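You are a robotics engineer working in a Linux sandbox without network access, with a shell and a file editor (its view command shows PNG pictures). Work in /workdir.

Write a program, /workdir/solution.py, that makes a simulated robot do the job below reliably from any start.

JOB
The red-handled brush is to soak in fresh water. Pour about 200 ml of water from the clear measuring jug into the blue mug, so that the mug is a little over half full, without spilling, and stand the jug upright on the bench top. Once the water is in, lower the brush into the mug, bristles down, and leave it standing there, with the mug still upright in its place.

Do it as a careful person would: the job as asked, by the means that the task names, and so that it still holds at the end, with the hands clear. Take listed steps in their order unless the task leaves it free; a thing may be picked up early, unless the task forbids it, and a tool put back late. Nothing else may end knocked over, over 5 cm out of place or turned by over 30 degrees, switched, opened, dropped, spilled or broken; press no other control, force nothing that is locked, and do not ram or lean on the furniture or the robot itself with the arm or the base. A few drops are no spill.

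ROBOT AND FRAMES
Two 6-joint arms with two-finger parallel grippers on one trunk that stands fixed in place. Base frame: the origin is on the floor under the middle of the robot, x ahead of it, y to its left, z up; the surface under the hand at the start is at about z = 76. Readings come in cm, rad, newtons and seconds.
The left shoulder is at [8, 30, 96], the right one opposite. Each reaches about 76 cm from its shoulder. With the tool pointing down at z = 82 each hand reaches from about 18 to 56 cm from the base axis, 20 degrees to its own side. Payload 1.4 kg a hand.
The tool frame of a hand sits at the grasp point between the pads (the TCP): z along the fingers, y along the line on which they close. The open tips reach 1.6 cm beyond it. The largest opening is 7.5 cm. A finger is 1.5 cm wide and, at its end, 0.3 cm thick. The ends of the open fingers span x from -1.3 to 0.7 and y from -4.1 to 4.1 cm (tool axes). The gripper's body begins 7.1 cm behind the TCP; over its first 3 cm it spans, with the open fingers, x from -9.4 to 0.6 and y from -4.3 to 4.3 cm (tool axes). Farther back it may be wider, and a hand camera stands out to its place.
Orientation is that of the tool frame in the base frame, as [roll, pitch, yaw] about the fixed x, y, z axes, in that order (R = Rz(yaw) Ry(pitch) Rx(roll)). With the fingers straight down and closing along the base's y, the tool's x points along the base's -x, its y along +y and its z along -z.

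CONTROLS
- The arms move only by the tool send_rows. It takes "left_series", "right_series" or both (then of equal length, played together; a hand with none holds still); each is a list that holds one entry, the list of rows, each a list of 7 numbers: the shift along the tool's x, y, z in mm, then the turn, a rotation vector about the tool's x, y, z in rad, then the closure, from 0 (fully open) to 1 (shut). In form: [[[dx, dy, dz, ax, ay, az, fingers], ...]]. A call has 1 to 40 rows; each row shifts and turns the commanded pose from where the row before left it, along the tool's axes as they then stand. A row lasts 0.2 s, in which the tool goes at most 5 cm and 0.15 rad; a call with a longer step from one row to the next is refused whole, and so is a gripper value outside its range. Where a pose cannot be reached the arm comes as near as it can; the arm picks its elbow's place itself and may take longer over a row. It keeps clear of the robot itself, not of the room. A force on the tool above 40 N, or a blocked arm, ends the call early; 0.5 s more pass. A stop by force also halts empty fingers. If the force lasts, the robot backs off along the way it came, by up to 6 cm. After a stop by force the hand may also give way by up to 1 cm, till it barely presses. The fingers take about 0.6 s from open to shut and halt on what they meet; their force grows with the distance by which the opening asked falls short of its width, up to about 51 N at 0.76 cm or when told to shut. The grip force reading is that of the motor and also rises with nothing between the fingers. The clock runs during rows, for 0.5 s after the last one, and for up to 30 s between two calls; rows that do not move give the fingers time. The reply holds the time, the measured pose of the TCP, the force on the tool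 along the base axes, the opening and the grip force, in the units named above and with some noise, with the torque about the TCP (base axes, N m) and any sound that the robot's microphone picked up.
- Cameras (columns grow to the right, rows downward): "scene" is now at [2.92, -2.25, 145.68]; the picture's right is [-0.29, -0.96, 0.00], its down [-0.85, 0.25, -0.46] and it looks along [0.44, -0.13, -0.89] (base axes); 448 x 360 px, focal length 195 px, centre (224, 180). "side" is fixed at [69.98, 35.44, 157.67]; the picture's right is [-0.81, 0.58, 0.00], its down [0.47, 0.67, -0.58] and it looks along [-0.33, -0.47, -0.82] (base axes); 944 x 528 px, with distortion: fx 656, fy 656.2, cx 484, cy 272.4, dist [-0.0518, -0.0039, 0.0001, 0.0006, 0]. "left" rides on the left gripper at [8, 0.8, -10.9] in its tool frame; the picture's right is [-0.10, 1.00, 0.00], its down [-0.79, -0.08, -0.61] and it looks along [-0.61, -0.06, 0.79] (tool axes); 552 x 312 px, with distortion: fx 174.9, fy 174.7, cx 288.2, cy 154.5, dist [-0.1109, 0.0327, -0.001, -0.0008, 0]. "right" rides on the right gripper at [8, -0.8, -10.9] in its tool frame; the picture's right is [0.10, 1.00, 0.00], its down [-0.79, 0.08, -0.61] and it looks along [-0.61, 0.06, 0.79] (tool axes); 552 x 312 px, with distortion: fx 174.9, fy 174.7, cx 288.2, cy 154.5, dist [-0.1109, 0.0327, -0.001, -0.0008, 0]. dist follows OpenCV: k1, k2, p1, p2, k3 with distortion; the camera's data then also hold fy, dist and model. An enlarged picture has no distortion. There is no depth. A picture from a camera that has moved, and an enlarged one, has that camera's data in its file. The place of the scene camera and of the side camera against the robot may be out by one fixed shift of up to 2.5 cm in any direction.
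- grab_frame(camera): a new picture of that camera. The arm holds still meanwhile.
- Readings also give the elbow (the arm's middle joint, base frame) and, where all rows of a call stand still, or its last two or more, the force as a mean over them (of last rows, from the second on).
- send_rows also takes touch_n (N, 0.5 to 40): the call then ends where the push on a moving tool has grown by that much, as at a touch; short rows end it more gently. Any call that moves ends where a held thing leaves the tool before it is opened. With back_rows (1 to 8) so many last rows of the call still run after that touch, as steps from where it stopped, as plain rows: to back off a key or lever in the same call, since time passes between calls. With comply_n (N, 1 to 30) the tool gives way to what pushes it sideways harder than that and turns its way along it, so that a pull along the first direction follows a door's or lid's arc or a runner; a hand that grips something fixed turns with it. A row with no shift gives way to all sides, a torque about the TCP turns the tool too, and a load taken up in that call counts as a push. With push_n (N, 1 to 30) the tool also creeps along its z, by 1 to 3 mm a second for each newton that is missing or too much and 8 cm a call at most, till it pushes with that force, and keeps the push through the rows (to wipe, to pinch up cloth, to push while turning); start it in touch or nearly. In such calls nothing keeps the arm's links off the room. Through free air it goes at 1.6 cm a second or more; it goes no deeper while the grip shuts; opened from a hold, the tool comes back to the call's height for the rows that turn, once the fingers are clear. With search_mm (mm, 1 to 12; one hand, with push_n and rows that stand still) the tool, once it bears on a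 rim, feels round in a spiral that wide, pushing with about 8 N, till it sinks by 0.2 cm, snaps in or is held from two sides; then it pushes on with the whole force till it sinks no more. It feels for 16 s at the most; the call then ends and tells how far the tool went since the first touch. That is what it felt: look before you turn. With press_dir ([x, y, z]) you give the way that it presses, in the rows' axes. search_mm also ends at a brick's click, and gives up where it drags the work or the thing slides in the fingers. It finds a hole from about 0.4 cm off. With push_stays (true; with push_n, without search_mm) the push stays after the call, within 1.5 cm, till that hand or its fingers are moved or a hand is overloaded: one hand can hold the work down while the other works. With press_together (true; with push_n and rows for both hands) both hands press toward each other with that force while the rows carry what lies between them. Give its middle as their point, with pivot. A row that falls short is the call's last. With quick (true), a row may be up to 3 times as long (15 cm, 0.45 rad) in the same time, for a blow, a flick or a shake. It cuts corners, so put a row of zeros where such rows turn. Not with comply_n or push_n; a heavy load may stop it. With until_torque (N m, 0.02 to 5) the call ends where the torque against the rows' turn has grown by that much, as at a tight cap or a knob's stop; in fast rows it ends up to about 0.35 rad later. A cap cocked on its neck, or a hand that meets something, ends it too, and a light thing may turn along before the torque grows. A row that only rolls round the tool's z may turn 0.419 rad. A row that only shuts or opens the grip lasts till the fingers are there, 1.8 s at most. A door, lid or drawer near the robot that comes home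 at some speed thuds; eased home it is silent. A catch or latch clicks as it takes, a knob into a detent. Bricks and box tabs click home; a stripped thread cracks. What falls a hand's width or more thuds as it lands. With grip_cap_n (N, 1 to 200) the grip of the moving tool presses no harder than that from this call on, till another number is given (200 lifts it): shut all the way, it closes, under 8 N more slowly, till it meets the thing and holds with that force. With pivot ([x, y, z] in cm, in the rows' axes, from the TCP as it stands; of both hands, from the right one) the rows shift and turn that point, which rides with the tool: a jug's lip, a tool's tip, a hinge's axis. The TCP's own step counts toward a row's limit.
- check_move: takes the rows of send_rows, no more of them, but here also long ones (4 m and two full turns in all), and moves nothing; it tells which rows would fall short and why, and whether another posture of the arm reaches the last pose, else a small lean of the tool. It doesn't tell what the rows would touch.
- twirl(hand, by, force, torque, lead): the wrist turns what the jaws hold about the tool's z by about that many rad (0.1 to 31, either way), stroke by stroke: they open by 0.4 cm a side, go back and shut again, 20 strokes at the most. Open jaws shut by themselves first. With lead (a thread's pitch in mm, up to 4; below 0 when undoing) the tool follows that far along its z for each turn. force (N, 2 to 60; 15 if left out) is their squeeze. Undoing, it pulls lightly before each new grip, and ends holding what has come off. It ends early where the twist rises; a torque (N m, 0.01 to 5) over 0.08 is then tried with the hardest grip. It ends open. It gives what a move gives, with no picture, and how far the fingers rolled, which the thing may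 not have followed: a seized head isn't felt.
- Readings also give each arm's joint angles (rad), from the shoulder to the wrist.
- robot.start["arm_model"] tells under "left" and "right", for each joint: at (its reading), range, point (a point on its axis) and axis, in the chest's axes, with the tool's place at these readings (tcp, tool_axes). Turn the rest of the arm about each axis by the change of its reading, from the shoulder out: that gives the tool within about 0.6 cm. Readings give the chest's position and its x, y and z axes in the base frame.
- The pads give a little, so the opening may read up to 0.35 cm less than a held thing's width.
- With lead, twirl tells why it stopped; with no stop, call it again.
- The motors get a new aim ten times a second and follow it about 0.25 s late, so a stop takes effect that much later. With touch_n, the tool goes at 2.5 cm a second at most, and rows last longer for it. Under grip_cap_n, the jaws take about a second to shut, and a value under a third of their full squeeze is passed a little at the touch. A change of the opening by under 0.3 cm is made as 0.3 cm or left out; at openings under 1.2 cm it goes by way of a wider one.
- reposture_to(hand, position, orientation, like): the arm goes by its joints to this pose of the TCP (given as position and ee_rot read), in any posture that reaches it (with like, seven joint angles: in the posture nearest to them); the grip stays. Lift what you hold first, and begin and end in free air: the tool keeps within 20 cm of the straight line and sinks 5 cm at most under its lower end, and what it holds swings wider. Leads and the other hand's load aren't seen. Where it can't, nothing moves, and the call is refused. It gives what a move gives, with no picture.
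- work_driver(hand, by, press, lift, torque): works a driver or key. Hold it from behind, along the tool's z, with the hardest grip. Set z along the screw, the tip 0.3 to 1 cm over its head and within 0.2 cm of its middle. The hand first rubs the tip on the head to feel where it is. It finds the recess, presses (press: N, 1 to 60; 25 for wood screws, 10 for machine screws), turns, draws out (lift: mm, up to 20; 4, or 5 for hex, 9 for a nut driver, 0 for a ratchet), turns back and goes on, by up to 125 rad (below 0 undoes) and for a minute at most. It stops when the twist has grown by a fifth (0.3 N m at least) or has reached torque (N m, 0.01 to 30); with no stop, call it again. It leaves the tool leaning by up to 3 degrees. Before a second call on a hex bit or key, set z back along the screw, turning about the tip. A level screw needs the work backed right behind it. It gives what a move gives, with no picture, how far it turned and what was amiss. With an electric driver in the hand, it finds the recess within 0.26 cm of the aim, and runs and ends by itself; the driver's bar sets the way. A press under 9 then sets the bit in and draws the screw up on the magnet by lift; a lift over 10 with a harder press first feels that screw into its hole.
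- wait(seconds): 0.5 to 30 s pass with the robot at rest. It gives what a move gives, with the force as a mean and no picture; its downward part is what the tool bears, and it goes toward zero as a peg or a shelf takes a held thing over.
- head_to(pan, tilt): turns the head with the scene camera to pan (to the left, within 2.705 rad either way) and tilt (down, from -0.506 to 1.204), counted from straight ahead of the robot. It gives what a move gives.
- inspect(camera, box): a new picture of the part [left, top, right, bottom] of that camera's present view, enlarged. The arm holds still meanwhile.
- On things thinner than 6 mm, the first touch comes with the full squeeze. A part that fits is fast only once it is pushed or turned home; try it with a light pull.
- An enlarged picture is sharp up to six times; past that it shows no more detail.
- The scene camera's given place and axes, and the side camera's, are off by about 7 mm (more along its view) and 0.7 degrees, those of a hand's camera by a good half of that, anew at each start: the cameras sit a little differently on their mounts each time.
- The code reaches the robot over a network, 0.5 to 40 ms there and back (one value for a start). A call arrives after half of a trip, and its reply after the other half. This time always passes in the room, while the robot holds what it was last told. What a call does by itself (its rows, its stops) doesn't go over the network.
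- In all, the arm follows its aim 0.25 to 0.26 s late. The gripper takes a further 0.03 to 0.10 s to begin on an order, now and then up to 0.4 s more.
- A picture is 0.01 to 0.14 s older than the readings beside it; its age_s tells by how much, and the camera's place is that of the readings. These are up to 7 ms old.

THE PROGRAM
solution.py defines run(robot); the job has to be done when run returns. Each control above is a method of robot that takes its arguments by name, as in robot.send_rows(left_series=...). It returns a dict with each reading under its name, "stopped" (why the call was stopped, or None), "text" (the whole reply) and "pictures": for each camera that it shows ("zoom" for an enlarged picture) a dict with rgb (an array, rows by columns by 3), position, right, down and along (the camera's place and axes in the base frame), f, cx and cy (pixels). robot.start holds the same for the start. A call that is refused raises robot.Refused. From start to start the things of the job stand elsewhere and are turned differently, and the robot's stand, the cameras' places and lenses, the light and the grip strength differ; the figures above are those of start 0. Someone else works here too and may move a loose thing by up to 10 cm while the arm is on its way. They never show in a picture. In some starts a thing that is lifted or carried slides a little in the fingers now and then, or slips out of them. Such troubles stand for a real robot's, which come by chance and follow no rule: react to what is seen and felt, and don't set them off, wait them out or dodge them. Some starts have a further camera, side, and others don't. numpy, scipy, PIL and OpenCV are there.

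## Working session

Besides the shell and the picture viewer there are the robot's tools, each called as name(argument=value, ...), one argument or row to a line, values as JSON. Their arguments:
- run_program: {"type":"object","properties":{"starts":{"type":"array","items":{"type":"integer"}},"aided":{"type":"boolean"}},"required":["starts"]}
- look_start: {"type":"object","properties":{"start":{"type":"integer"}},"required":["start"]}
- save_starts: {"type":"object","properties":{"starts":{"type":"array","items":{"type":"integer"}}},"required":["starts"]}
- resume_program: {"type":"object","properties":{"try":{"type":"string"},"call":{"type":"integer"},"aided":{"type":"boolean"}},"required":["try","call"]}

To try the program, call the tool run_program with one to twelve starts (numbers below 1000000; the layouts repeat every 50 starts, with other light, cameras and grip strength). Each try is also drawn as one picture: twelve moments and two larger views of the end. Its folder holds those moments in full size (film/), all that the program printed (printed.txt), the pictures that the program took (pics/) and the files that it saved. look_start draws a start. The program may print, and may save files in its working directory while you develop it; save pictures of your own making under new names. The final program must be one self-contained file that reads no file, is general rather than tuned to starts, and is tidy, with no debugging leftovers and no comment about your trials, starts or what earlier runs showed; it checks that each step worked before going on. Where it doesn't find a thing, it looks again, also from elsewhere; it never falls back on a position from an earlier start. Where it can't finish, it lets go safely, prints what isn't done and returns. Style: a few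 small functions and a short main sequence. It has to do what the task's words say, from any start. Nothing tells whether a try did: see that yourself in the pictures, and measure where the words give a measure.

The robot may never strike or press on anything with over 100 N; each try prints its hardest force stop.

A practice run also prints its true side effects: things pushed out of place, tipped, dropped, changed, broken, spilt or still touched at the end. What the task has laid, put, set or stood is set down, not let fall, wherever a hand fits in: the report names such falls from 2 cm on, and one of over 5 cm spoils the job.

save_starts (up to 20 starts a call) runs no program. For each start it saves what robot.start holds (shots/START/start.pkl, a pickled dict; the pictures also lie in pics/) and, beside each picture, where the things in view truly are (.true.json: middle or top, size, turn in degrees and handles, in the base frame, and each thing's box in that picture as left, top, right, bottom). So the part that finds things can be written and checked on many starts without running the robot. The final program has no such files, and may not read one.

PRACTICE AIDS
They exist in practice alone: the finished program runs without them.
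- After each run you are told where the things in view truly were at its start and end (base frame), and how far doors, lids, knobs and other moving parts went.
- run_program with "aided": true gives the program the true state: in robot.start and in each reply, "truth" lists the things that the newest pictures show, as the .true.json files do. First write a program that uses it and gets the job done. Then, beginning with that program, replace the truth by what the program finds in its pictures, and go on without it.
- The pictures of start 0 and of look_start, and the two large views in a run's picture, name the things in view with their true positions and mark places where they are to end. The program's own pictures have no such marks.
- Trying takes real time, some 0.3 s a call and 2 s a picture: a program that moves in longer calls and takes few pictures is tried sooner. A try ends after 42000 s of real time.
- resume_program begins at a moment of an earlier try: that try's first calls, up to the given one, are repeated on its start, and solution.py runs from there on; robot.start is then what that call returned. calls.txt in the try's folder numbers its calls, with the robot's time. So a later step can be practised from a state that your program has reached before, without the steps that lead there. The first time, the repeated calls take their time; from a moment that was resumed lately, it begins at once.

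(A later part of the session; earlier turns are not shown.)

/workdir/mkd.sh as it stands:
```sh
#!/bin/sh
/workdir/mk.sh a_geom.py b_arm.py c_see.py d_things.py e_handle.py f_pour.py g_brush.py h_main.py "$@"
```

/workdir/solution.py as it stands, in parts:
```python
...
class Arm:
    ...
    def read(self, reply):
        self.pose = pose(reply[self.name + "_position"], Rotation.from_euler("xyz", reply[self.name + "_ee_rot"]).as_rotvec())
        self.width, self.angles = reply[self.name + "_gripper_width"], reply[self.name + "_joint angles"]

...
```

```bash
cd /workdir; cat dev/f_pour.py dev/g_brush.py dev/h_main.py dev/z_debug.py
```

```text
# ---------------------------------------------------------------- pouring

def tilt_for(level):
    """Tilt at which water that stands so high in the upright jug runs over the lip."""
    return rad(79 - 4.5 * level)


def pouring(mug, heading, tilts, onset):
    """Poses of the jug, tilted toward the heading; its lip comes over the mug before the water starts."""
    behind = np.interp(tilts, [0, onset - 0.17], [12, 0.5])
    lean = tilts + 0.07
    parts = [(3.9, 0)] + [(7.5, -1.2)] * int(cos(bearing(mug[:3, 0]) - heading) < -0.5)
    over_mug = np.max([top + (0.9 + (out - behind) * cos(lean)) / sin(lean) for out, top in parts], axis=0)
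    over_bench = LIFT + JUG_HEIGHT * cos(tilts) - MUG_HEIGHT
    lip = xyz(-behind, 0, MUG_HEIGHT + np.maximum(np.maximum(over_mug, over_bench), 3.2) + 0.5)
    return pose(place(mug)) @ about(Z, heading) @ pose(lip) @ about(Z, np.pi) @ about(Y, -tilts) @ pose(-JUG_LIP)


def plan_pour(arm, mug, level):
    """The grip for pouring and the way the spout points, if possible so that the hand leaves the mug in view."""
    tilts = np.linspace(0, tilt_for(level - WANTED_ML / JUG_SECTION) + 0.07, 12)
    outward = (place(mug) - arm.base) * [1, 1, 0]
    liked = rad(np.interp(norm(outward), [58, 76], [110, 80]))
    nearer = pose(-2.0 * unit(outward)) @ mug
    options = []
    for grip in POUR_GRIPS:
        for angle in rad(np.arange(80, 131, 5)):
            heading = bearing(place(mug)) + angle
            free, barely = (ease(arm, pouring(at, heading, tilts, tilt_for(level)) @ grip.hold, 2.0, posts(MUG, at)).min() for at in (mug, nearer))
            options.append((barely > 0, min(free + barely, 2 * PLENTY) / 2 - 0.6 * abs(angle - liked) - grip.cost, grip, heading))
    possible, _, grip, heading = max(options, key=lambda option: option[:2])
    if not possible:
        raise Trouble("the mug is out of reach")
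    return grip, heading


def way_to_mug(jug, mug, heading):
    """Shift and turn from where the jug stands to where it waits beside the mug."""
    waiting = pouring(mug, heading, 0.0, 1.0)
    return (place(waiting) - place(jug)) * [1, 1, 0], wrap(bearing(waiting[:3, 0]) - bearing(jug[:3, 0]))


def pour_merit(arm, grip, mug, heading, obstacles):
    """How well the jug stands for being taken by its handle and carried to the mug."""
    waiting = pouring(mug, heading, 0.0, 1.0)

    def merit(jugs):
        free = grip_ease(arm, jugs, grip, obstacles)
        return (3 * np.clip(free, -0.1, PLENTY) + 2.0 * (free > 2 * ENOUGH) - 0.02 * norm(place(jugs) - place(waiting), axis=-1)
                - 0.6 * abs(wrap(bearing(jugs[..., :3, 0]) - bearing(waiting[:3, 0]))))
    return merit


def ready_to_pour(arm, grip, jug, mug, heading, obstacles):
    way = slide(jug, *way_to_mug(jug, mug, heading), np.linspace(0, 1, 13))
    return grip_ease(arm, jug, grip, obstacles) > ENOUGH and slide_ease(arm, JUG, way, grip, obstacles) > 0


def jug_kilos(level):
    return 0.1 + level * JUG_SECTION / 1000


def in_hand(arm, view, model, shift, turns):
    """The pose of the thing that the arm holds, as the picture shows it, and the score of that."""
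    grasp = pose(place(arm.grip.hold))
    model = [(colour, points - place(grasp), weight) for colour, points, weight in model]
    guess = pose(DROOP) @ arm.pose @ inv(arm.grip.hold) @ grasp
    seen, score = view.fit(model, guess, [shift, shift, 0.6], turns, caution=0.015 * shift ** 2, axes=view.axes)
    return seen @ inv(grasp), score


def set_depth(view, across, model, frame):
    """Shift a pose along the first view's line of sight to where the second view shows the model."""
    first, second = carry(frame, model[0][1].mean(0)) - [view.eye, across.eye]
    seen, score = across.fit(model, frame, [3.0, 0.8, 0], caution=0.08, axes=unit(np.array([first, np.cross(first, second), second])))
    return seen if score > 0.25 else frame


def jug_in_hand(arm, eyes, mug=None):
    """The tool's pose in the jug's frame; over the mug, as two cameras see it."""
    rim = jug_rim()
    out = 0.25 * (unit(rim * [1, 1, 0]) + Z)
    view = eyes.look(carry(arm.pose @ inv(arm.grip.hold), [-1, 0, JUG_HEIGHT - 1]), JUG.size)
    jug, score = in_hand(arm, view, [("rim", rim, 0.7), ("wall", rim - out, 0.3), ("wall", rim + out, -0.3)], 1.8, [0.22, 0.26, 0.24])
    check_hold(arm, JUG)
    if score < 0.2:
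        raise Trouble("the jug has slid in the fingers")
    across = mug is not None and eyes.look_across(arm, mug)
    if across:
        jug = set_depth(view, across, [("rim", rim[rim[:, 0] < 0], 1.0)], jug)
    return inv(jug) @ arm.pose


def aim_spout(arm, eyes, mug, heading, tilt, onset):
    """Tilt the jug so far, its lip toward the mug's middle; returns how it sits in the hand."""
    eyes.confirm(MUG, mug)
    hold, shares = jug_in_hand(arm, eyes), eased(13)
    arm.follow(pose(np.outer(1.5 * shares, Z)) @ pouring(mug, heading, shares * tilt, onset) @ hold)
    arm.trim()
    hold = jug_in_hand(arm, eyes, mug)
    eyes.confirm(MUG, mug)
    arm.move(pouring(mug, heading, tilt, onset) @ hold, step=0.8)
    return hold


def pour(arm, eyes, mug, heading, level, amount):
    """Keep tilting, so that the stream never thins to a dribble, till the mug holds enough; returns how much."""
    onset, last = tilt_for(level), tilt_for(level - (WANTED_ML - amount) / JUG_SECTION)
    tilt, step, before, kilos = onset - 0.26, 0.35, amount, arm.kilos + amount / 1000
    hold = aim_spout(arm, eyes, mug, heading, tilt, onset)
    while amount < WANTED_ML - 22 and tilt < last + 0.12:
        check_hold(arm, JUG)
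        tilts = np.linspace(tilt, tilt + step, int(step / 0.08) + 2)[1:]
        arm.follow(pouring(mug, heading, tilts, onset) @ hold, kilos - amount / 1000)
        tilt += step
        seen, expected = mug_content(eyes, mug), np.interp(tilt - 0.06, [onset, last], [before, WANTED_ML])
        amount = seen if 0 < seen < expected + 100 else expected
        step = np.clip((WANTED_ML - amount) / 3400, 0.012, 0.03)
    arm.follow(pouring(mug, heading, tilt - np.array([0.14, 0.26, 0.36]), onset) @ hold, kilos - amount / 1000)
    return amount


def fill_mug(arms, eyes):
    """Returns whether the mug holds the water and the jug stands on the bench again."""
    arm, poured = arms[0], 0.0
    for _ in range(ROUNDS):
        with recovery(arms):
            mug, jug = eyes.find(MUG), eyes.find(JUG)
            level, amount = jug_level(eyes.close, jug), mug_content(eyes, mug) or poured
            if amount > WANTED_ML - 28:
                print(f"The mug holds about {amount:.0f} ml and the jug stands on the bench.")
                return True
            grip, heading = plan_pour(arm, mug, level)
            obstacles = np.vstack([posts(MUG, mug), tape_posts(eyes.bench)])
            if ready_to_pour(arm, grip, jug, mug, heading, obstacles):
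                take(arm, eyes, JUG, jug, grip, jug_kilos(level))
                arm.grip = grip._replace(widths=(arm.width - 0.08, arm.width + 0.08))
                carry_level(arm, jug, *way_to_mug(jug, mug, heading))
                poured = pour(arm, eyes, mug, heading, level, amount)
                put_back(arm)
            else:
                merit = pour_merit(arm, grip, mug, heading, obstacles)
                shift_thing([arm], eyes, JUG, jug, JUG_GRIPS, obstacles, merit, jug_kilos(level))
    return False


# ---------------------------------------------------------------- the brush

def dipping(mug, heading, height):
    """Pose of the upright brush, its bristles' end so high over the mug's rim and its flat facing the heading."""
    return pose(place(mug) + np.multiply.outer(MUG_HEIGHT + BRUSH_END + height, Z)) @ about(Z, heading + np.pi) @ about(Y, np.pi / 2)


def plan_dip(arm, grip, mug, obstacles):
    """How freely the brush goes into the mug in this grip, and the heading for it."""
    headings = bearing(place(mug) - arm.base) + rad(np.arange(-45, 46, 5))
    heights = np.array([5, -2, -MUG_HEIGHT])
    hands = np.array([dipping(mug, heading, heights) for heading in headings]) @ grip.hold
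    free = np.minimum(ease(arm, hands, grip.opening, obstacles).min(1), PLENTY)
    best = np.argmax(free - 0.1 * abs(wrap(headings - bearing(place(mug)) + arm.side * rad(35))))
    return free[best], headings[best]


def dip_options(arms, mug, obstacles):
    """Arms, grips and headings with which the brush can be stood in the mug."""
    options = [(arm, grip, *plan_dip(arm, grip, mug, obstacles)) for arm in arms for grip in DIP_GRIPS]
    options = [option for option in options if option[2] > ENOUGH]
    if not options:
        raise Trouble("the mug is out of reach")
    return options


def dip_merits(options, brushes, obstacles):
    """For each option, how well a brush lies for it."""
    free = np.array([np.minimum(grip_ease(arm, brushes, grip, obstacles), at_mug) for arm, grip, at_mug, _ in options])
    costs = np.array([grip.cost for _, grip, _, _ in options])
    return (3 * np.clip(free, -0.5, PLENTY).T + 2.0 * (free.T > ENOUGH) - costs).T


def bristle_edges(brush, eye):
    """Model of the bristles' outline as it shows from this place."""
    across = unit(np.cross(X, carry(inv(brush), eye)))
    half, line = abs(across) @ [0, 2.7, 0.8], np.outer(np.linspace(7.2, 10.2, 8), X)
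    end = BRUSH_END * X + np.outer(np.linspace(-0.4, 0.4, 5), half * across)
    return [("dark", np.vstack([line + (half + margin) * across, line - (half + margin) * across, end + 1.5 * margin * X]), weight)
            for margin, weight in ((-0.35, 1.0), (0.45, -1.0))]


def line_up(arm, eyes, mug, heading):
    """Bring the bristles just over the middle of the mug; returns how the brush sits in the hand."""
    for height in (2.5, 1.2):
        arm.trim()
        view, across = eyes.look(carry(mug, 18 * Z), 32), eyes.look_across(arm, mug)
        brush, score = in_hand(arm, view, BRUSH.fine, 2.8, [0.1, 0.6, 0.05])
        if across:
            brush = set_depth(view, across, bristle_edges(brush, across.eye), brush)
        hold = inv(brush) @ arm.pose
        goal = dipping(mug, heading, height) @ hold
        if score < 0.18 or arm.slack(goal) < 0.03:
            raise Trouble("the brush has slid in the fingers")
        arm.move(goal)
    return hold


def dip(arm, eyes, mug, heading):
    """Turn the held brush upright, lower it to the bottom of the mug and let go."""
    hold = arm.grip.hold
    arm.rise(place(arm.goal)[2] + 10)
    arm.swing(dipping(pose([46, 16 * arm.side, BENCH]), 0, 6) @ hold)
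    eyes.confirm(MUG, mug)
    arm.swing(dipping(mug, heading, 4.5) @ hold)
    for aside in (0, 0.7, -0.7):
        hold = pose(aside * Y) @ line_up(arm, eyes, mug, heading)
        arm.move(dipping(mug, heading, 1.0) @ hold)
        arm.move(dipping(mug, heading, -2.0) @ hold, step=0.6)
        if place(arm.pose)[2] - place(arm.goal)[2] < 1.0:
            break
        arm.move(dipping(mug, heading, 3) @ hold)
    else:
        raise Trouble("the brush catches on the mug's rim")
    arm.move(dipping(mug, heading, -MUG_HEIGHT) @ hold, step=0.6)
    arm.grip = arm.grip._replace(back=-7 * arm.grip.hold[:3, 2])
    arm.release(108)


def brush_in_mug(eyes, mug):
    """Whether the red handle rises out of the mug."""
    model = [("red", xyz(0, 0, np.arange(4, 11.5, 0.5)), 1.0)]
    _, score = eyes.look(carry(mug, 14 * Z), 32).fit(model, mug @ pose(MUG_HEIGHT * Z), [2, 2, 0], [0.5, 0.5, 0])
    return score > 0.6


def stand_brush(arms, eyes):
    """Returns whether the brush stands in the upright mug."""
    dipped = False
    for _ in range(ROUNDS):
        with recovery(arms):
            mug = eyes.find(MUG)
            if dipped and brush_in_mug(eyes, mug):
                print("The brush stands in the mug.")
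                return True
            jug, brush = eyes.find(JUG), eyes.find(BRUSH)
            obstacles = np.vstack([posts(MUG, mug), posts(JUG, jug)])
            options = dip_options(arms, mug, obstacles)
            merits = dip_merits(options, brush, obstacles)
            if merits.max() > 1.5:
                arm, grip, _, heading = options[merits.argmax()]
                take(arm, eyes, BRUSH, brush, grip, BRUSH_KILOS)
                dipped = True
                dip(arm, eyes, mug, heading)
            else:
                shift_thing(arms, eyes, BRUSH, brush, BRUSH_GRIPS, obstacles,
                            lambda brushes: dip_merits(options, brushes, obstacles).max(0), BRUSH_KILOS)
    return False


def get_ready(arms, eyes):
    """Returns whether the camera's place is known."""
    for _ in range(3):
        with recovery(arms):
            for arm in arms:
                arm.park()
            eyes.calibrate()
            return True
    return False


def run(robot):
    arms = [Arm(robot, "right"), Arm(robot, "left")]
    eyes = Eyes(robot, arms)
    if not (get_ready(arms, eyes) and fill_mug(arms, eyes)):
        print("Not done: pouring 200 ml into the mug and standing the jug on the bench; the brush is not in the mug.")
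    elif not stand_brush(arms, eyes):
        print("Not done: the water is in the mug, but the brush does not stand in it.")


# ---- debugging hooks (development only)
import pickle
np.set_printoptions(precision=1,suppress=True,linewidth=200); deg=np.degrees
TRUTH={}; LOGF=open('log.txt','w'); STATE={'t':0,'n':0}; VIEWS=[]; DATA=[]
NAMES={'jug':'measuring jug','mug':'mug','brush':'dusting brush'}
def log(*a): print('%3d %4.0f'%(STATE['n'],STATE['t']),*a,file=LOGF,flush=True)
class Spy:
    def __init__(s,r): s.r=r; s.start=r.start; s.Refused=r.Refused; s.note(r.start)
    def note(s,r):
        for t in r.get('truth',[]):
            o=TRUTH.get(t['name'])
            TRUTH[t['name']]=t
            if t['name'] in ('insulating tape','mug') and o and norm(np.subtract(o['centre'],t['centre']))>.15: log('MOVED',t['name'],t['centre'])
        STATE['t']=r.get('time',STATE['t']); STATE['F']=r.get('right_wrist_force',STATE.get('F'))
        if r.get('stopped'): log('STOPPED',r['stopped'])
        for l in r.get('text','').split('\n'):
            if any(w in l for w in('sound','heard','microphone','out of reach')): log('TEXT',l[:200])
    def __getattr__(s,n):
        def f(**k):
            STATE['n']+=1; r=getattr(s.r,n)(**k); s.note(r); return r
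        return f
def truepose(name,guess):
    t=TRUTH.get(NAMES[name])
    if not t or 'handles' not in t: return None
    c,h={'jug':([1.55,0,7.25],[9.62,0,8.0]),'mug':([1.9,0,4.75],[7.25,0,5.5]),'brush':([0,0,0],[-6.4,0,0])}[name]
    def f(x):
        P=pose(x[:3])@guess@pose(turn=x[3:])
        return np.r_[(carry(P,c)-t['centre'])/.04,(carry(P,h)-t['handles'][0])/.04,(deg(np.arccos(np.clip(P[2,2],-1,1)))-t['tilt'])/.4*(name!='brush'),x[3:]/.1]
    x=least_squares(f,np.zeros(6)+1e-3).x
    return pose(x[:3])@guess@pose(turn=x[3:])
def cmp(name,P):
    T=truepose(name,P)
    if T is None: return ''
    pt={'jug':JUG_LIP,'mug':[0,0,9.5],'brush':[11,0,0]}[name]
    return 'true-est pt %s rot %s tilt %s'%(carry(T,pt)-carry(P,pt),deg(turn_between(P,T)@P[:3,:3]).round(0),TRUTH[NAMES[name]]['tilt'])
def fp(P): return '(%.1f %.1f %.1f %.0f)'%(*place(P),deg(bearing(P[:3,0])))
def note(tag,arm,hold,score):
    name='brush' if abs(arm.grip.hold[2,3])<3 else 'jug'; P=arm.pose@inv(hold); T=truepose(name,P); M=truepose('mug',pose([55,0,76]))
    rel=carry(T,JUG_LIP if name=='jug' else [11,0,0])-carry(M,9.5*Z) if T is not None and M is not None else ''
    DATA.append(dict(tag=tag,pose=arm.pose,hold=arm.grip.hold,est=hold,T=T,M=M,view=VIEWS[-1][3],offset=VIEWS[-1][1],target=VIEWS[-1][2][0]))
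    log(tag,'s%.2f w%.2f'%(score,arm.width),'tilt %.1f'%deg(np.arccos(P[2,2])),'lead %.1f'%norm(place(arm.sent)-place(arm.pose)),'err',place(arm.pose)-place(arm.goal),cmp(name,P),'rel',rel)
def hook(cls,name,after):
    old=getattr(cls,name) if cls else globals()[name]
    def new(*a,**k):
        try: r=old(*a,**k)
        except Trouble as t: log('TROUBLE in',name,t,'s%.2f share %.2f'%(STATE.get('score',0),STATE.get('share',0))); raise
        after(r,*a); return r
    setattr(cls,name,new) if cls else globals().__setitem__(name,new)
def gdesc(g):
    h=g.hold
    return 'rim%d/%d'%(deg(bearing(place(h))),deg(np.arccos(-h[2,2]))) if h[2,3]>11 else 'side%d/%d'%(np.sign(h[1,2]),deg(np.arcsin(-h[2,2]))+.5) if h[2,3]>5 else 'x%.0f a%.0f %+d'%(h[0,3],-deg(np.arcsin(h[0,2])),np.sign(h[0,0]))
hook(View,'fit',lambda r,*a:STATE.__setitem__('score',r[1]))
hook(Eyes,'look',lambda r,e,*a:VIEWS.append((STATE['n'],e.offset,a,r.picture)))
hook(Eyes,'calibrate',lambda r,e,*a:log('offset',e.offset))
hook(Eyes,'check',lambda r,e,t,f,*a:log('check',t.name,'s%.2f'%STATE['score'],None if r is None else fp(r)+' '+cmp(t.name,r)))
hook(None,'jug_level',lambda r,*a:log('level %.2f'%r))
hook(None,'plan_pour',lambda r,a,m,l:log('pour plan',gdesc(r[0]),'%.0f'%deg(r[1]-bearing(place(m)))))
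hook(None,'plan_shift',lambda r,*a:log('shift',r[0].name,gdesc(r[1]),r[2],'%.0f'%deg(r[3])))
hook(None,'check_hold',lambda r,a,t:None if a.grip.widths[1]-a.grip.widths[0]<.2 else log('held',t.name,gdesc(a.grip),'w%.2f'%a.width,'err',place(a.pose)-place(a.goal),cmp(t.name,a.pose@inv(a.grip.hold))))
hook(None,'in_hand',lambda r,a,*k:note('inhand',a,inv(r[0])@a.pose,r[1]) or STATE.__setitem__('arm',a))
def sd(r,v,ac,m,f):
    a=STATE['arm']; name='brush' if abs(a.grip.hold[2,3])<3 else 'jug'
    DATA[-1].update(across=ac.picture,eye=ac.eye,head=v.eye,frame=f,balls=a.balls(),hview=v.picture)
    log('depth','s%.2f share %.2f'%(STATE['score'],STATE['share']),place(r)-place(f),cmp(name,r))
hook(None,'set_depth',sd)
hook(Eyes,'look_across',lambda r,e,a,m:log('across s%.2f'%STATE['score'],None if r is None else r.eye-r.picture['position']))
hook(View,'shown',lambda r,*a:STATE.__setitem__('share',r[1]))
hook(Eyes,'confirm',lambda r,e,t,f:log('confirm',t.name,'s%.2f share %.2f'%(STATE['score'],STATE['share']),cmp(t.name,f)[:28]))
def mc(r,e,m):
    a=e.arms[0]; J=truepose('jug',a.pose@inv(a.grip.hold)) if a.grip is not None else None; M=truepose('mug',m) if J is not None else None
    log('mug %.0f ml'%r,'t %.1f'%STATE['t'],'' if J is None else 'tilt %.1f lip %s err %s lead %.1f'%(deg(np.arccos(J[2,2])),carry(J,JUG_LIP)-carry(M,9.5*Z),place(a.pose)-place(a.goal),norm(place(a.sent)-place(a.pose))))
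hook(None,'mug_content',mc)
hook(None,'brush_in_mug',lambda r,*a:log('in mug',r,'s%.2f'%STATE['score']))
print=lambda *a,**k:(__import__('builtins').print(*a,**k),log('PRINT',*a) if not k else 0)
_send=Arm.send
def send(arm,commands):
    last=commands[-1]; first=arm.sent; p0=arm.pose
    try: _send(arm,commands)
    finally:
        STATE['lead']=max(STATE.get('lead',0),norm(place(last)-place(arm.pose)))
        if 0<arm.kilos<0.1 and place(arm.goal)[2]<104 and abs(arm.goal[2,2])<.6 and place(last)[2]<place(first)[2]-2: log('   down err',place(arm.pose)-place(arm.goal),'z %.1f'%place(arm.goal)[2],{m:TRUTH[m]['centre'] for m in ('mug','dusting brush') if m in TRUTH})
        if arm.kilos>0.2 and VERBOSE: log('   send',len(commands),'cmd %.1f/%.2f'%(norm(place(last)-place(first)),norm(turn_between(first,last))),'went %.1f/%.2f'%(norm(place(p0)-place(arm.pose)),norm(turn_between(p0,arm.pose))),'lead %.1f/%.2f'%(norm(place(last)-place(arm.pose)),norm(turn_between(arm.pose,last))),'dq',(arm.joints(last)-arm.joints(arm.pose))*100,'F',STATE.get('F'))
Arm.send=send; VERBOSE=False
_run=run
def run(robot):
    try: _run(Spy(robot))
    finally: pickle.dump(VIEWS,open('views.pkl','wb')); pickle.dump(DATA,open('data.pkl','wb')); log('END lead %.1f'%STATE.get('lead',0),{n:(TRUTH[m]['centre'],TRUTH[m].get('tilt')) for n,m in NAMES.items() if m in TRUTH})
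```

```bash
cd /workdir; ./mkd.sh z_debug.py; python -c "import ast;ast.parse(open('solution.py').read())"; wc -l solution.py
```

```text
1104 solution.py
```

run_program(
  starts=[18,20,21,23,25,26,28,32],
  aided=true,
)

```text
start 18: the program ran to its end; ended at 218 s after 187 calls; force stops 0; side effects: none; picture: runs/032_start18/film.png
truly, at the start (base frame, cm): measuring jug middle [57.9, -19.0, 83.2], turned 67.0 degrees; mug middle [68.2, 12.1, 80.7], turned 117.0 degrees; wooden bench top top [78.0, 35.0, 76.0], turned -90.0 degrees; dusting brush middle [48.5, 20.5, 76.8], turned 97.0 degrees; insulating tape middle [64.0, -35.0, 76.9], turned -90.0 degrees; right bench drawer middle [55.4, -1.0, 63.6], slid to 0.0 (shut 0.0, open 34.0)
truly, at the end (base frame, cm): measuring jug middle [57.4, -21.2, 83.2], turned -51.0 degrees; mug middle [68.2, 12.1, 80.7], turned 117.0 degrees; wooden bench top top [78.0, 35.0, 76.0], turned -90.0 degrees; dusting brush middle [66.7, 11.8, 86.9], turned -31.0 degrees; insulating tape middle [64.0, -35.0, 76.9], turned -90.0 degrees
truly, parts that move: right bench drawer slides from 0 (shut) to 340 (open) mm: 0 at the start, 0 to 0 on the way, 0 at the end; black speed dial turns from 0 (shut) to 135 (open) degrees: 0 at the start, 0 to 0 on the way, 0 at the end; neck bracket turns from 0 (shut) to 35 (open) degrees: -0 at the start, -0 to -0 on the way, -0 at the end
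The mug holds about 211 ml and the jug stands on the bench.
The brush stands in the mug.

start 20: the program ran to its end; ended at 280 s after 224 calls; force stops 0; side effects: none; picture: runs/032_start20/film.png
truly, at the start (base frame, cm): measuring jug middle [47.4, -23.9, 83.2], turned 1.0 degrees; mug middle [59.7, 6.3, 80.7], turned 30.0 degrees; wooden bench top top [73.0, 35.0, 76.0], turned -90.0 degrees; dusting brush middle [51.6, 17.8, 76.8], turned -173.0 degrees; insulating tape middle [59.0, -35.0, 76.9], turned -90.0 degrees; right bench drawer middle [50.4, -1.0, 63.6], slid to 0.0 (shut 0.0, open 34.0); black speed dial middle [84.0, 36.5, 91.8], turned to 0.0 degrees (shut 0.0, open 135.0)
truly, at the end (base frame, cm): measuring jug middle [60.1, -14.9, 83.2], turned -60.0 degrees; mug middle [59.7, 6.3, 80.7], turned 30.0 degrees; wooden bench top top [73.0, 35.0, 76.0], turned -90.0 degrees; dusting brush middle [56.0, 6.9, 86.9], turned -36.0 degrees; insulating tape middle [59.0, -35.0, 76.9], turned -90.0 degrees
truly, parts that move: right bench drawer slides from 0 (shut) to 340 (open) mm: 0 at the start, 0 to 0 on the way, 0 at the end; black speed dial turns from 0 (shut) to 135 (open) degrees: 0 at the start, 0 to 0 on the way, 0 at the end; tilt ratchet turns from 0 (shut) to 20 (open) degrees: -0 at the start, -0 to -0 on the way, -0 at the end; neck bracket turns from 0 (shut) to 35 (open) degrees: -0 at the start, -0 to -0 on the way, -0 at the end; motor shaft turns from 0 (shut) to 360 (open) degrees: 0 at the start, 0 to 0 on the way, 0 at the end
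The mug holds about 209 ml and the jug stands on the bench.
The brush stands in the mug.

start 21: the program ran to its end; ended at 173 s after 158 calls; force stops 0; side effects: none; picture: runs/032_start21/film.png
truly, at the start (base frame, cm): measuring jug middle [60.4, -24.3, 83.2], turned -105.0 degrees; mug middle [58.2, -3.9, 80.7], turned -85.0 degrees; wooden bench top top [73.0, 30.0, 76.0], turned -90.0 degrees; dusting brush middle [42.4, 21.5, 76.8], turned -89.0 degrees; insulating tape middle [59.0, -40.0, 76.9], turned -90.0 degrees; right bench drawer middle [50.4, -6.0, 63.6], slid to 0.0 (shut 0.0, open 34.0); black speed dial middle [84.0, 31.5, 91.8], turned to 0.0 degrees (shut 0.0, open 135.0)
truly, at the end (base frame, cm): measuring jug middle [61.2, -25.6, 83.2], turned -98.0 degrees; mug middle [58.2, -3.9, 80.7], turned -85.0 degrees; wooden bench top top [73.0, 30.0, 76.0], turned -90.0 degrees; dusting brush middle [56.0, -0.4, 86.8], turned -39.0 degrees; insulating tape middle [59.0, -40.0, 76.9], turned -90.0 degrees
truly, parts that move: right bench drawer slides from 0 (shut) to 340 (open) mm: 0 at the start, 0 to 0 on the way, 0 at the end; black speed dial turns from 0 (shut) to 135 (open) degrees: 0 at the start, 0 to 0 on the way, 0 at the end; left bench drawer slides from 0 (shut) to 340 (open) mm: 0 at the start, 0 to 0 on the way, 0 at the end; motor shaft turns from 0 (shut) to 360 (open) degrees: 0 at the start, 0 to 0 on the way, 0 at the end
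The mug holds about 209 ml and the jug stands on the bench.
The brush stands in the mug.

start 23: the program ran to its end; ended at 271 s after 214 calls; force stops 0; side effects: none; picture: runs/032_start23/film.png
truly, at the start (base frame, cm): measuring jug middle [52.5, -20.2, 83.2], turned 167.0 degrees; mug middle [53.5, -0.5, 80.7], turned 114.0 degrees; wooden bench top top [73.0, 25.0, 76.0], turned -90.0 degrees; dusting brush middle [53.0, 12.0, 76.8], turned -180.0 degrees; insulating tape middle [59.0, -45.0, 76.9], turned -90.0 degrees; right bench drawer middle [50.4, -11.0, 63.6], slid to 0.0 (shut 0.0, open 34.0); left bench drawer middle [50.4, 61.0, 63.6], slid to 0.0 (shut 0.0, open 34.0); swing knob middle [76.5, 51.5, 95.5], slid to 0.0 (shut 0.0, open 0.8); white fan head middle [80.5, 44.0, 92.0], turned -152.0 degrees; white guard nut middle [80.5, 44.0, 84.6], turned -152.0 degrees; rear fan guard middle [80.5, 44.0, 80.9], turned -152.0 degrees; motor shaft middle [80.5, 44.0, 80.6], turned to 0.0 degrees (shut 0.0, open 360.0); black speed dial middle [84.0, 26.5, 91.8], turned to 0.0 degrees (shut 0.0, open 135.0)
truly, at the end (base frame, cm): measuring jug middle [57.4, -21.5, 83.2], turned -52.0 degrees; mug middle [53.5, -0.5, 80.7], turned 114.0 degrees; wooden bench top top [73.0, 25.0, 76.0], turned -90.0 degrees; dusting brush middle [52.2, -0.3, 86.8], turned -42.0 degrees; insulating tape middle [59.0, -45.0, 76.9], turned -90.0 degrees
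truly, parts that move: right bench drawer slides from 0 (shut) to 340 (open) mm: 0 at the start, 0 to 0 on the way, 0 at the end; left bench drawer slides from 0 (shut) to 340 (open) mm: 0 at the start, 0 to 0 on the way, 0 at the end; swing knob slides from 0 (shut) to 8 (open) mm: 0 at the start, 0 to 0 on the way, 0 at the end; motor shaft turns from 0 (shut) to 360 (open) degrees: 0 at the start, 0 to 0 on the way, 0 at the end; black speed dial turns from 0 (shut) to 135 (open) degrees: 0 at the start, 0 to 0 on the way, 0 at the end; neck bracket turns from 0 (shut) to 35 (open) degrees: -0 at the start, -0 to -0 on the way, -0 at the end
The mug holds about 210 ml and the jug stands on the bench.
Step failed: the brush is no longer where it was.
The brush stands in the mug.

start 25: the program ran to its end; ended at 273 s after 221 calls; force stops 0; side effects: none; picture: runs/032_start25/film.png
truly, at the start (base frame, cm): measuring jug middle [65.6, -13.9, 83.2], turned -10.0 degrees; mug middle [50.8, 1.8, 80.7], turned 14.0 degrees; wooden bench top top [73.0, 35.0, 76.0], turned -90.0 degrees; dusting brush middle [53.0, 22.0, 76.8], turned -180.0 degrees; insulating tape middle [59.0, -35.0, 76.9], turned -90.0 degrees; right bench drawer middle [50.4, -1.0, 63.6], slid to 0.0 (shut 0.0, open 34.0); black speed dial middle [84.0, 36.5, 91.8], turned to 0.0 degrees (shut 0.0, open 135.0)
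truly, at the end (base frame, cm): measuring jug middle [57.0, -20.1, 83.2], turned -71.0 degrees; mug middle [50.8, 1.8, 80.7], turned 14.0 degrees; wooden bench top top [73.0, 35.0, 76.0], turned -90.0 degrees; dusting brush middle [46.9, 2.9, 86.9], turned -33.0 degrees; insulating tape middle [59.0, -35.0, 76.9], turned -90.0 degrees
truly, parts that move: right bench drawer slides from 0 (shut) to 340 (open) mm: 0 at the start, 0 to 0 on the way, 0 at the end; black speed dial turns from 0 (shut) to 135 (open) degrees: 0 at the start, 0 to 0 on the way, 0 at the end; tilt ratchet turns from 0 (shut) to 20 (open) degrees: -0 at the start, -0 to -0 on the way, -0 at the end; neck bracket turns from 0 (shut) to 35 (open) degrees: -0 at the start, -0 to -0 on the way, -0 at the end; motor shaft turns from 0 (shut) to 360 (open) degrees: 0 at the start, 0 to 0 on the way, 0 at the end; swing knob slides from 0 (shut) to 8 (open) mm: 0 at the start, 0 to 0 on the way, 0 at the end
The mug holds about 202 ml and the jug stands on the bench.
Step failed: the brush is no longer where it was.
The brush stands in the mug.

start 26: the program ran to its end; ended at 174 s after 158 calls; force stops 0; side effects: none; picture: runs/032_start26/film.png
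truly, at the start (base frame, cm): measuring jug middle [48.3, -17.3, 83.2], turned -22.0 degrees; mug middle [67.2, 6.1, 80.7], turned 109.0 degrees; wooden bench top top [73.0, 30.0, 76.0], turned -90.0 degrees; dusting brush middle [39.4, 12.9, 76.8], turned -179.0 degrees; insulating tape middle [59.0, -40.0, 76.9], turned -90.0 degrees; right bench drawer middle [50.4, -6.0, 63.6], slid to 0.0 (shut 0.0, open 34.0); black speed dial middle [84.0, 31.5, 91.8], turned to 0.0 degrees (shut 0.0, open 135.0)
truly, at the end (base frame, cm): measuring jug middle [48.0, -17.0, 83.2], turned -14.0 degrees; mug middle [67.2, 6.1, 80.7], turned 109.0 degrees; wooden bench top top [73.0, 30.0, 76.0], turned -90.0 degrees; dusting brush middle [65.6, 5.8, 86.9], turned -32.0 degrees; insulating tape middle [59.0, -40.0, 76.9], turned -90.0 degrees
truly, parts that move: right bench drawer slides from 0 (shut) to 340 (open) mm: 0 at the start, 0 to 0 on the way, 0 at the end; black speed dial turns from 0 (shut) to 135 (open) degrees: 0 at the start, 0 to 0 on the way, 0 at the end; tilt ratchet turns from 0 (shut) to 20 (open) degrees: -0 at the start, -0 to -0 on the way, -0 at the end; neck bracket turns from 0 (shut) to 35 (open) degrees: -0 at the start, -0 to -0 on the way, -0 at the end
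The mug holds about 222 ml and the jug stands on the bench.
The brush stands in the mug.

start 28: the program ran to its end; ended at 281 s after 228 calls; force stops 0; side effects: none; picture: runs/032_start28/film.png
truly, at the start (base frame, cm): measuring jug middle [56.7, -18.4, 83.2], turned 32.0 degrees; mug middle [59.0, 1.3, 80.7], turned 59.0 degrees; wooden bench top top [73.0, 30.0, 76.0], turned -90.0 degrees; dusting brush middle [53.0, 17.0, 76.8], turned -180.0 degrees; insulating tape middle [59.0, -40.0, 76.9], turned -90.0 degrees; right bench drawer middle [50.4, -6.0, 63.6], slid to 0.0 (shut 0.0, open 34.0); black speed dial middle [84.0, 31.5, 91.8], turned to 0.0 degrees (shut 0.0, open 135.0); left bench drawer middle [50.4, 66.0, 63.6], slid to 0.0 (shut 0.0, open 34.0); white fan head middle [80.5, 49.0, 92.0], turned -152.0 degrees; white guard nut middle [80.5, 49.0, 84.6], turned -152.0 degrees
truly, at the end (base frame, cm): measuring jug middle [53.4, -23.2, 83.2], turned -69.0 degrees; mug middle [59.0, 1.3, 80.7], turned 59.0 degrees; wooden bench top top [73.0, 30.0, 76.0], turned -90.0 degrees; dusting brush middle [56.0, 1.4, 86.9], turned -39.0 degrees; insulating tape middle [59.0, -40.0, 76.9], turned -90.0 degrees
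truly, parts that move: right bench drawer slides from 0 (shut) to 340 (open) mm: 0 at the start, 0 to 0 on the way, 0 at the end; black speed dial turns from 0 (shut) to 135 (open) degrees: 0 at the start, 0 to 0 on the way, 0 at the end; left bench drawer slides from 0 (shut) to 340 (open) mm: 0 at the start, 0 to 0 on the way, 0 at the end; tilt ratchet turns from 0 (shut) to 20 (open) degrees: -0 at the start, -0 to -0 on the way, -0 at the end; neck bracket turns from 0 (shut) to 35 (open) degrees: -0 at the start, -0 to -0 on the way, -0 at the end; motor shaft turns from 0 (shut) to 360 (open) degrees: 0 at the start, 0 to 0 on the way, 0 at the end; swing knob slides from 0 (shut) to 8 (open) mm: 0 at the start, 0 to 0 on the way, 0 at the end
The mug holds about 219 ml and the jug stands on the bench.
Step failed: the left arm stopped short: stopped in row 6 (left hand): the held thing left the tool; the commanded pose is now the measured one.
The brush stands in the mug.

start 32: the program ran to its end; ended at 244 s after 219 calls; force stops 0; side effects: none; picture: runs/032_start32/film.png
truly, at the start (base frame, cm): measuring jug middle [43.2, -15.4, 83.2], turned -61.0 degrees; mug middle [66.4, 2.3, 80.7], turned 50.0 degrees; wooden bench top top [73.0, 35.0, 76.0], turned -90.0 degrees; dusting brush middle [45.1, 11.4, 76.8], turned -143.0 degrees; insulating tape middle [59.0, -35.0, 76.9], turned -90.0 degrees; right bench drawer middle [50.4, -1.0, 63.6], slid to 0.0 (shut 0.0, open 34.0); black speed dial middle [84.0, 36.5, 91.8], turned to 0.0 degrees (shut 0.0, open 135.0)
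truly, at the end (base frame, cm): measuring jug middle [44.1, -14.4, 83.2], turned -55.0 degrees; mug middle [66.5, 2.3, 80.7], turned 50.0 degrees; wooden bench top top [73.0, 35.0, 76.0], turned -90.0 degrees; dusting brush middle [63.3, 2.5, 86.9], turned -39.0 degrees; insulating tape middle [59.0, -35.0, 76.9], turned -90.0 degrees
truly, parts that move: right bench drawer slides from 0 (shut) to 340 (open) mm: 0 at the start, 0 to 0 on the way, 0 at the end; black speed dial turns from 0 (shut) to 135 (open) degrees: 0 at the start, 0 to 0 on the way, 0 at the end; neck bracket turns from 0 (shut) to 35 (open) degrees: -0 at the start, -0 to -0 on the way, -0 at the end
The mug holds about 201 ml and the jug stands on the bench.
Step failed: the left arm stopped short: stopped in row 7 (left hand): the held thing left the tool; the commanded pose is now the measured one.
Step failed: the left arm stopped short: stopped in row 9 (left hand): the held thing left the tool; the commanded pose is now the measured one.
The brush stands in the mug.
```

```bash
cd /workdir; for s in 18 20 21 23; do echo "== $s"; grep -E "depth|across| ml |down err|TROUBLE|STOP|MOVED|END|level|TEXT|shift" runs/032_start$s/log.txt | cut -c1-190; done
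```

```text
== 18
 22   32 level 7.00
 23   32 mug 0 ml t 31.5 
 23   32 shift right rim-91/50 [-1.7  2.9  0. ] -120
 47   74 level 7.00
 48   74 mug 0 ml t 74.1 
103  123 across s0.89 [-1.1 -0.7 -1.6]
103  123 depth s0.54 share 1.00 [ 0.6  0.1 -0.2] true-est pt [-1.5 -0.4  0.1] rot [-1.  1.  2.] tilt 34
114  130 mug 0 ml t 130.2 tilt 51.9 lip [-0.5  0.3  4.1] err [0.  0.2 0.1] lead 6.5
116  131 mug 0 ml t 131.1 tilt 54.0 lip [-0.7  0.2  3.8] err [-0.   0.1 -0.1] lead 6.3
118  132 mug 0 ml t 131.9 tilt 56.0 lip [-0.7  0.2  3.5] err [ 0.1  0.  -0.3] lead 6.1
120  133 mug 0 ml t 133.2 tilt 57.8 lip [-0.4  0.3  3.6] err [ 0.   0.1 -0.4] lead 5.8
122  134 mug 129 ml t 134.3 tilt 58.9 lip [-0.6  0.3  3.7] err [ 0.   0.1 -0.2] lead 5.3
124  135 mug 151 ml t 135.3 tilt 59.9 lip [-0.4  0.5  4. ] err [ 0.   0.1 -0. ] lead 5.1
126  136 mug 177 ml t 136.4 tilt 60.9 lip [-0.3  0.4  3.8] err [ 0.1  0.1 -0.1] lead 4.8
128  137 mug 201 ml t 137.4 tilt 61.1 lip [-0.7  0.5  4.1] err [0.1 0.1 0.2] lead 4.5
144  163 level 4.55
145  163 mug 211 ml t 162.8 
145  163 PRINT The mug holds about 211 ml and the jug stands on the bench.
170  194 across s0.70 [-1.1  0.9 -0.2]
170  194 depth s0.91 share 1.00 [ 1.3  0.3 -1.3] true-est pt [-1.2 -0.3 -0.2] rot [-0.  1. -3.] tilt 90
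175  197 across s0.76 [-1.2  0.9 -0.2]
175  197 depth s0.92 share 1.00 [ 1.6  0.3 -1.3] true-est pt [-0.7 -0.2 -0.1] rot [ 0.  3. -3.] tilt 92
176  198    down err [-0.   0.1  0.8] z 102.7 {'mug': [68.2, 12.1, 80.7], 'dusting brush': [68.4, 10.6, 98.6]}
178  202    down err [-0.   0.1  0.6] z 99.5 {'mug': [68.2, 12.1, 80.7], 'dusting brush': [68.3, 10.6, 95.1]}
179  206    down err [-0.   0.1  0.8] z 92.0 {'mug': [68.2, 12.1, 80.7], 'dusting brush': [68.4, 10.6, 87.9]}
187  218 END lead 5.8 {'jug': ([57.4, -21.2, 83.2], 0), 'mug': ([68.2, 12.1, 80.7], 0), 'brush': ([66.7, 11.8, 86.9], 115)}
== 20
 22   32 level 6.85
 23   32 mug 0 ml t 31.9 
 23   32 shift right rim-131/25 [10.6  9.6  0. ] -36
 47   68 level 6.85
 48   68 mug 0 ml t 67.7 
 48   68 shift right rim-63/25 [4.7 0.  0. ] -36
 72  104 level 6.90
 73  104 mug 0 ml t 104.4 
117  144 across s0.80 [0.3 0.  0.6]
117  144 depth s0.69 share 1.00 [-0.2  0.1  0.5] true-est pt [-0.3  0.1  0.1] rot [-0.  0.  1.] tilt 33
129  153 mug 0 ml t 152.6 tilt 53.3 lip [-0.3 -0.7  3.6] err [-0.1  0.  -0.1] lead 6.9
131  154 mug 0 ml t 153.5 tilt 54.8 lip [-0.2 -0.7  3.6] err [-0.1  0.   0. ] lead 7.1
133  154 mug 0 ml t 154.4 tilt 56.1 lip [-0.3 -0.6  3.7] err [-0.1  0.  -0.1] lead 6.2
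135  155 mug 90 ml t 155.3 tilt 57.9 lip [-0.2 -0.7  3.5] err [-0.1 -0.  -0.1] lead 6.7
137  156 mug 119 ml t 156.2 tilt 59.8 lip [-0.1 -0.7  3.8] err [-0.1 -0.   0. ] lead 5.7
139  157 mug 157 ml t 157.1 tilt 60.8 lip [-0.2 -0.6  3.9] err [-0.   0.1  0.1] lead 5.5
141  158 mug 191 ml t 158.2 tilt 61.6 lip [-0.3 -0.8  3.8] err [-0.1 -0.   0. ] lead 4.8
155  181 level 4.55
156  181 mug 209 ml t 180.6 
156  181 PRINT The mug holds about 209 ml and the jug stands on the bench.
162  181 shift left x-4 a15 +1 [-4.1  0.1  0. ] 72
207  256 across s0.58 [ 1.  -0.3  1.1]
207  256 depth s0.97 share 1.00 [-0.7 -0.1  0.9] true-est pt [-0.1  0.2  0. ] rot [-0.  1.  0.] tilt 91
212  259 across s0.52 [ 1.2 -0.5  1. ]
212  259 depth s0.98 share 1.00 [-0.5 -0.2  1. ] true-est pt [-0.4  0.1 -0. ] rot [0. 1. 2.] tilt 92
215  264    down err [-0.1  0.1 -0.1] z 101.0 {'mug': [59.7, 6.3, 80.7], 'dusting brush': [57.8, 6.0, 94.4]}
216  269    down err [ 0.2 -0.   0.7] z 93.5 {'mug': [59.7, 6.3, 80.7], 'dusting brush': [58.1, 5.9, 87.7]}
224  279 END lead 6.7 {'jug': ([60.1, -14.9, 83.2], 0), 'mug': ([59.7, 6.3, 80.7], 0), 'brush': ([56.0, 6.9, 86.9], 114)}
== 21
 22   32 level 6.85
 23   32 mug 0 ml t 31.7 
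 73   76 across s0.77 [-1.4 -0.7 -0.9]
 73   76 depth s0.70 share 1.00 [ 1.2  0.2 -0.1] true-est pt [-1.6  0.3  0. ] rot [-3. -2.  1.] tilt 37
 84   84 mug 0 ml t 83.7 tilt 55.8 lip [-3.  -0.8  4.8] err [-0.2 -0.1  0. ] lead 6.3
 86   84 mug 0 ml t 84.5 tilt 57.8 lip [-2.9 -0.8  4.7] err [-0.1 -0.1  0.3] lead 6.8
 88   85 mug 101 ml t 85.4 tilt 59.7 lip [-3.  -0.9  4.4] err [-0.  -0.1  0.4] lead 6.0
 90   86 mug 152 ml t 86.3 tilt 60.9 lip [-2.8 -0.8  4.2] err [-0.  -0.1  0.4] lead 5.6
 92   87 mug 194 ml t 87.3 tilt 62.1 lip [-2.6 -0.7  3.9] err [-0.1 -0.1  0.3] lead 5.0
115  115 level 4.55
116  115 mug 209 ml t 115.2 
116  115 PRINT The mug holds about 209 ml and the jug stands on the bench.
141  149 across s0.54 [-0.3 -0.4 -1.5]
141  149 depth s0.93 share 1.00 [ 0.4 -0.  -0.2] true-est pt [0.1 0.6 0.3] rot [-0. -0. -2.] tilt 89
146  152 across s0.54 [-0.2 -0.4 -1.5]
146  152 depth s0.99 share 1.00 [ 0.5 -0.  -0.4] true-est pt [0.1 0.2 0.2] rot [-0.  1. -0.] tilt 91
149  157    down err [0.  0.1 0.7] z 102.2 {'mug': [58.2, -3.9, 80.7], 'dusting brush': [57.8, -1.6, 95.4]}
150  161    down err [0.2 0.  1. ] z 94.7 {'mug': [58.2, -3.9, 80.7], 'dusting brush': [58.0, -1.8, 88.3]}
158  172 END lead 6.0 {'jug': ([61.2, -25.6, 83.2], 0), 'mug': ([58.2, -3.9, 80.7], 0), 'brush': ([56.0, -0.4, 86.8], 115)}
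== 23
 22   32 level 6.80
 23   32 mug 0 ml t 31.9 
 23   32 shift right rim-110/38 [ 1.7 -1.   0. ] 120
 47   72 level 6.80
 48   72 mug 0 ml t 71.5 
 91  111 across s0.79 [ 0.5  0.3 -0. ]
 91  111 depth s0.73 share 1.00 [ 0.2 -0.  -0.3] true-est pt [-0.4  0.5  0.2] rot [ 1. -0. -2.] tilt 34
101  118 mug 0 ml t 117.7 tilt 54.8 lip [-0.3  0.5  3.7] err [0.1 0.1 0.5] lead 6.5
103  118 mug 0 ml t 118.5 tilt 56.2 lip [-0.1  0.6  3.5] err [-0.   0.1  0.2] lead 5.9
105  119 mug 83 ml t 119.4 tilt 58.2 lip [-0.2  0.5  3.4] err [0.1 0.1 0.2] lead 6.5
107  120 mug 117 ml t 120.3 tilt 59.7 lip [-0.5  0.5  3.2] err [-0.   0.1  0. ] lead 6.5
109  121 mug 152 ml t 121.2 tilt 61.1 lip [-0.   0.7  3.4] err [0.1 0.2 0.2] lead 5.9
111  122 mug 194 ml t 122.3 tilt 62.0 lip [-0.1  0.6  3.4] err [0.1 0.1 0.2] lead 4.8
125  145 level 4.45
126  145 mug 210 ml t 144.6 
126  145 PRINT The mug holds about 210 ml and the jug stands on the bench.
132  145 shift left x-6 a30 +1 [-9.2 -1.8  0. ] 60
165  201 TROUBLE in confirm the brush is no longer where it was s-0.02 share 0.83
197  246 across s0.63 [-1.   0.6 -0.3]
197  246 depth s0.98 share 1.00 [-1.2  0.2  0.9] true-est pt [0.2 0.2 0.2] rot [ 0.  3. -1.] tilt 90
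202  249 across s0.60 [-1.   0.7 -0.3]
202  249 depth s0.98 share 1.00 [-1.   0.1  1. ] true-est pt [0.2 0.3 0.1] rot [ 0.  3. -1.] tilt 93
203  251    down err [0.  0.1 0.1] z 103.3 {'mug': [53.5, -0.5, 80.7], 'dusting brush': [54.0, -1.7, 98.0]}
205  255    down err [-0.  -0.   0.1] z 100.1 {'mug': [53.5, -0.5, 80.7], 'dusting brush': [53.9, -1.8, 94.7]}
206  259    down err [ 0.1 -0.1  0.4] z 92.6 {'mug': [53.5, -0.5, 80.7], 'dusting brush': [54.0, -1.9, 87.7]}
214  270 END lead 5.8 {'jug': ([57.4, -21.5, 83.2], 0), 'mug': ([53.5, -0.5, 80.7], 0), 'brush': ([52.2, -0.3, 86.8], 115)}
```

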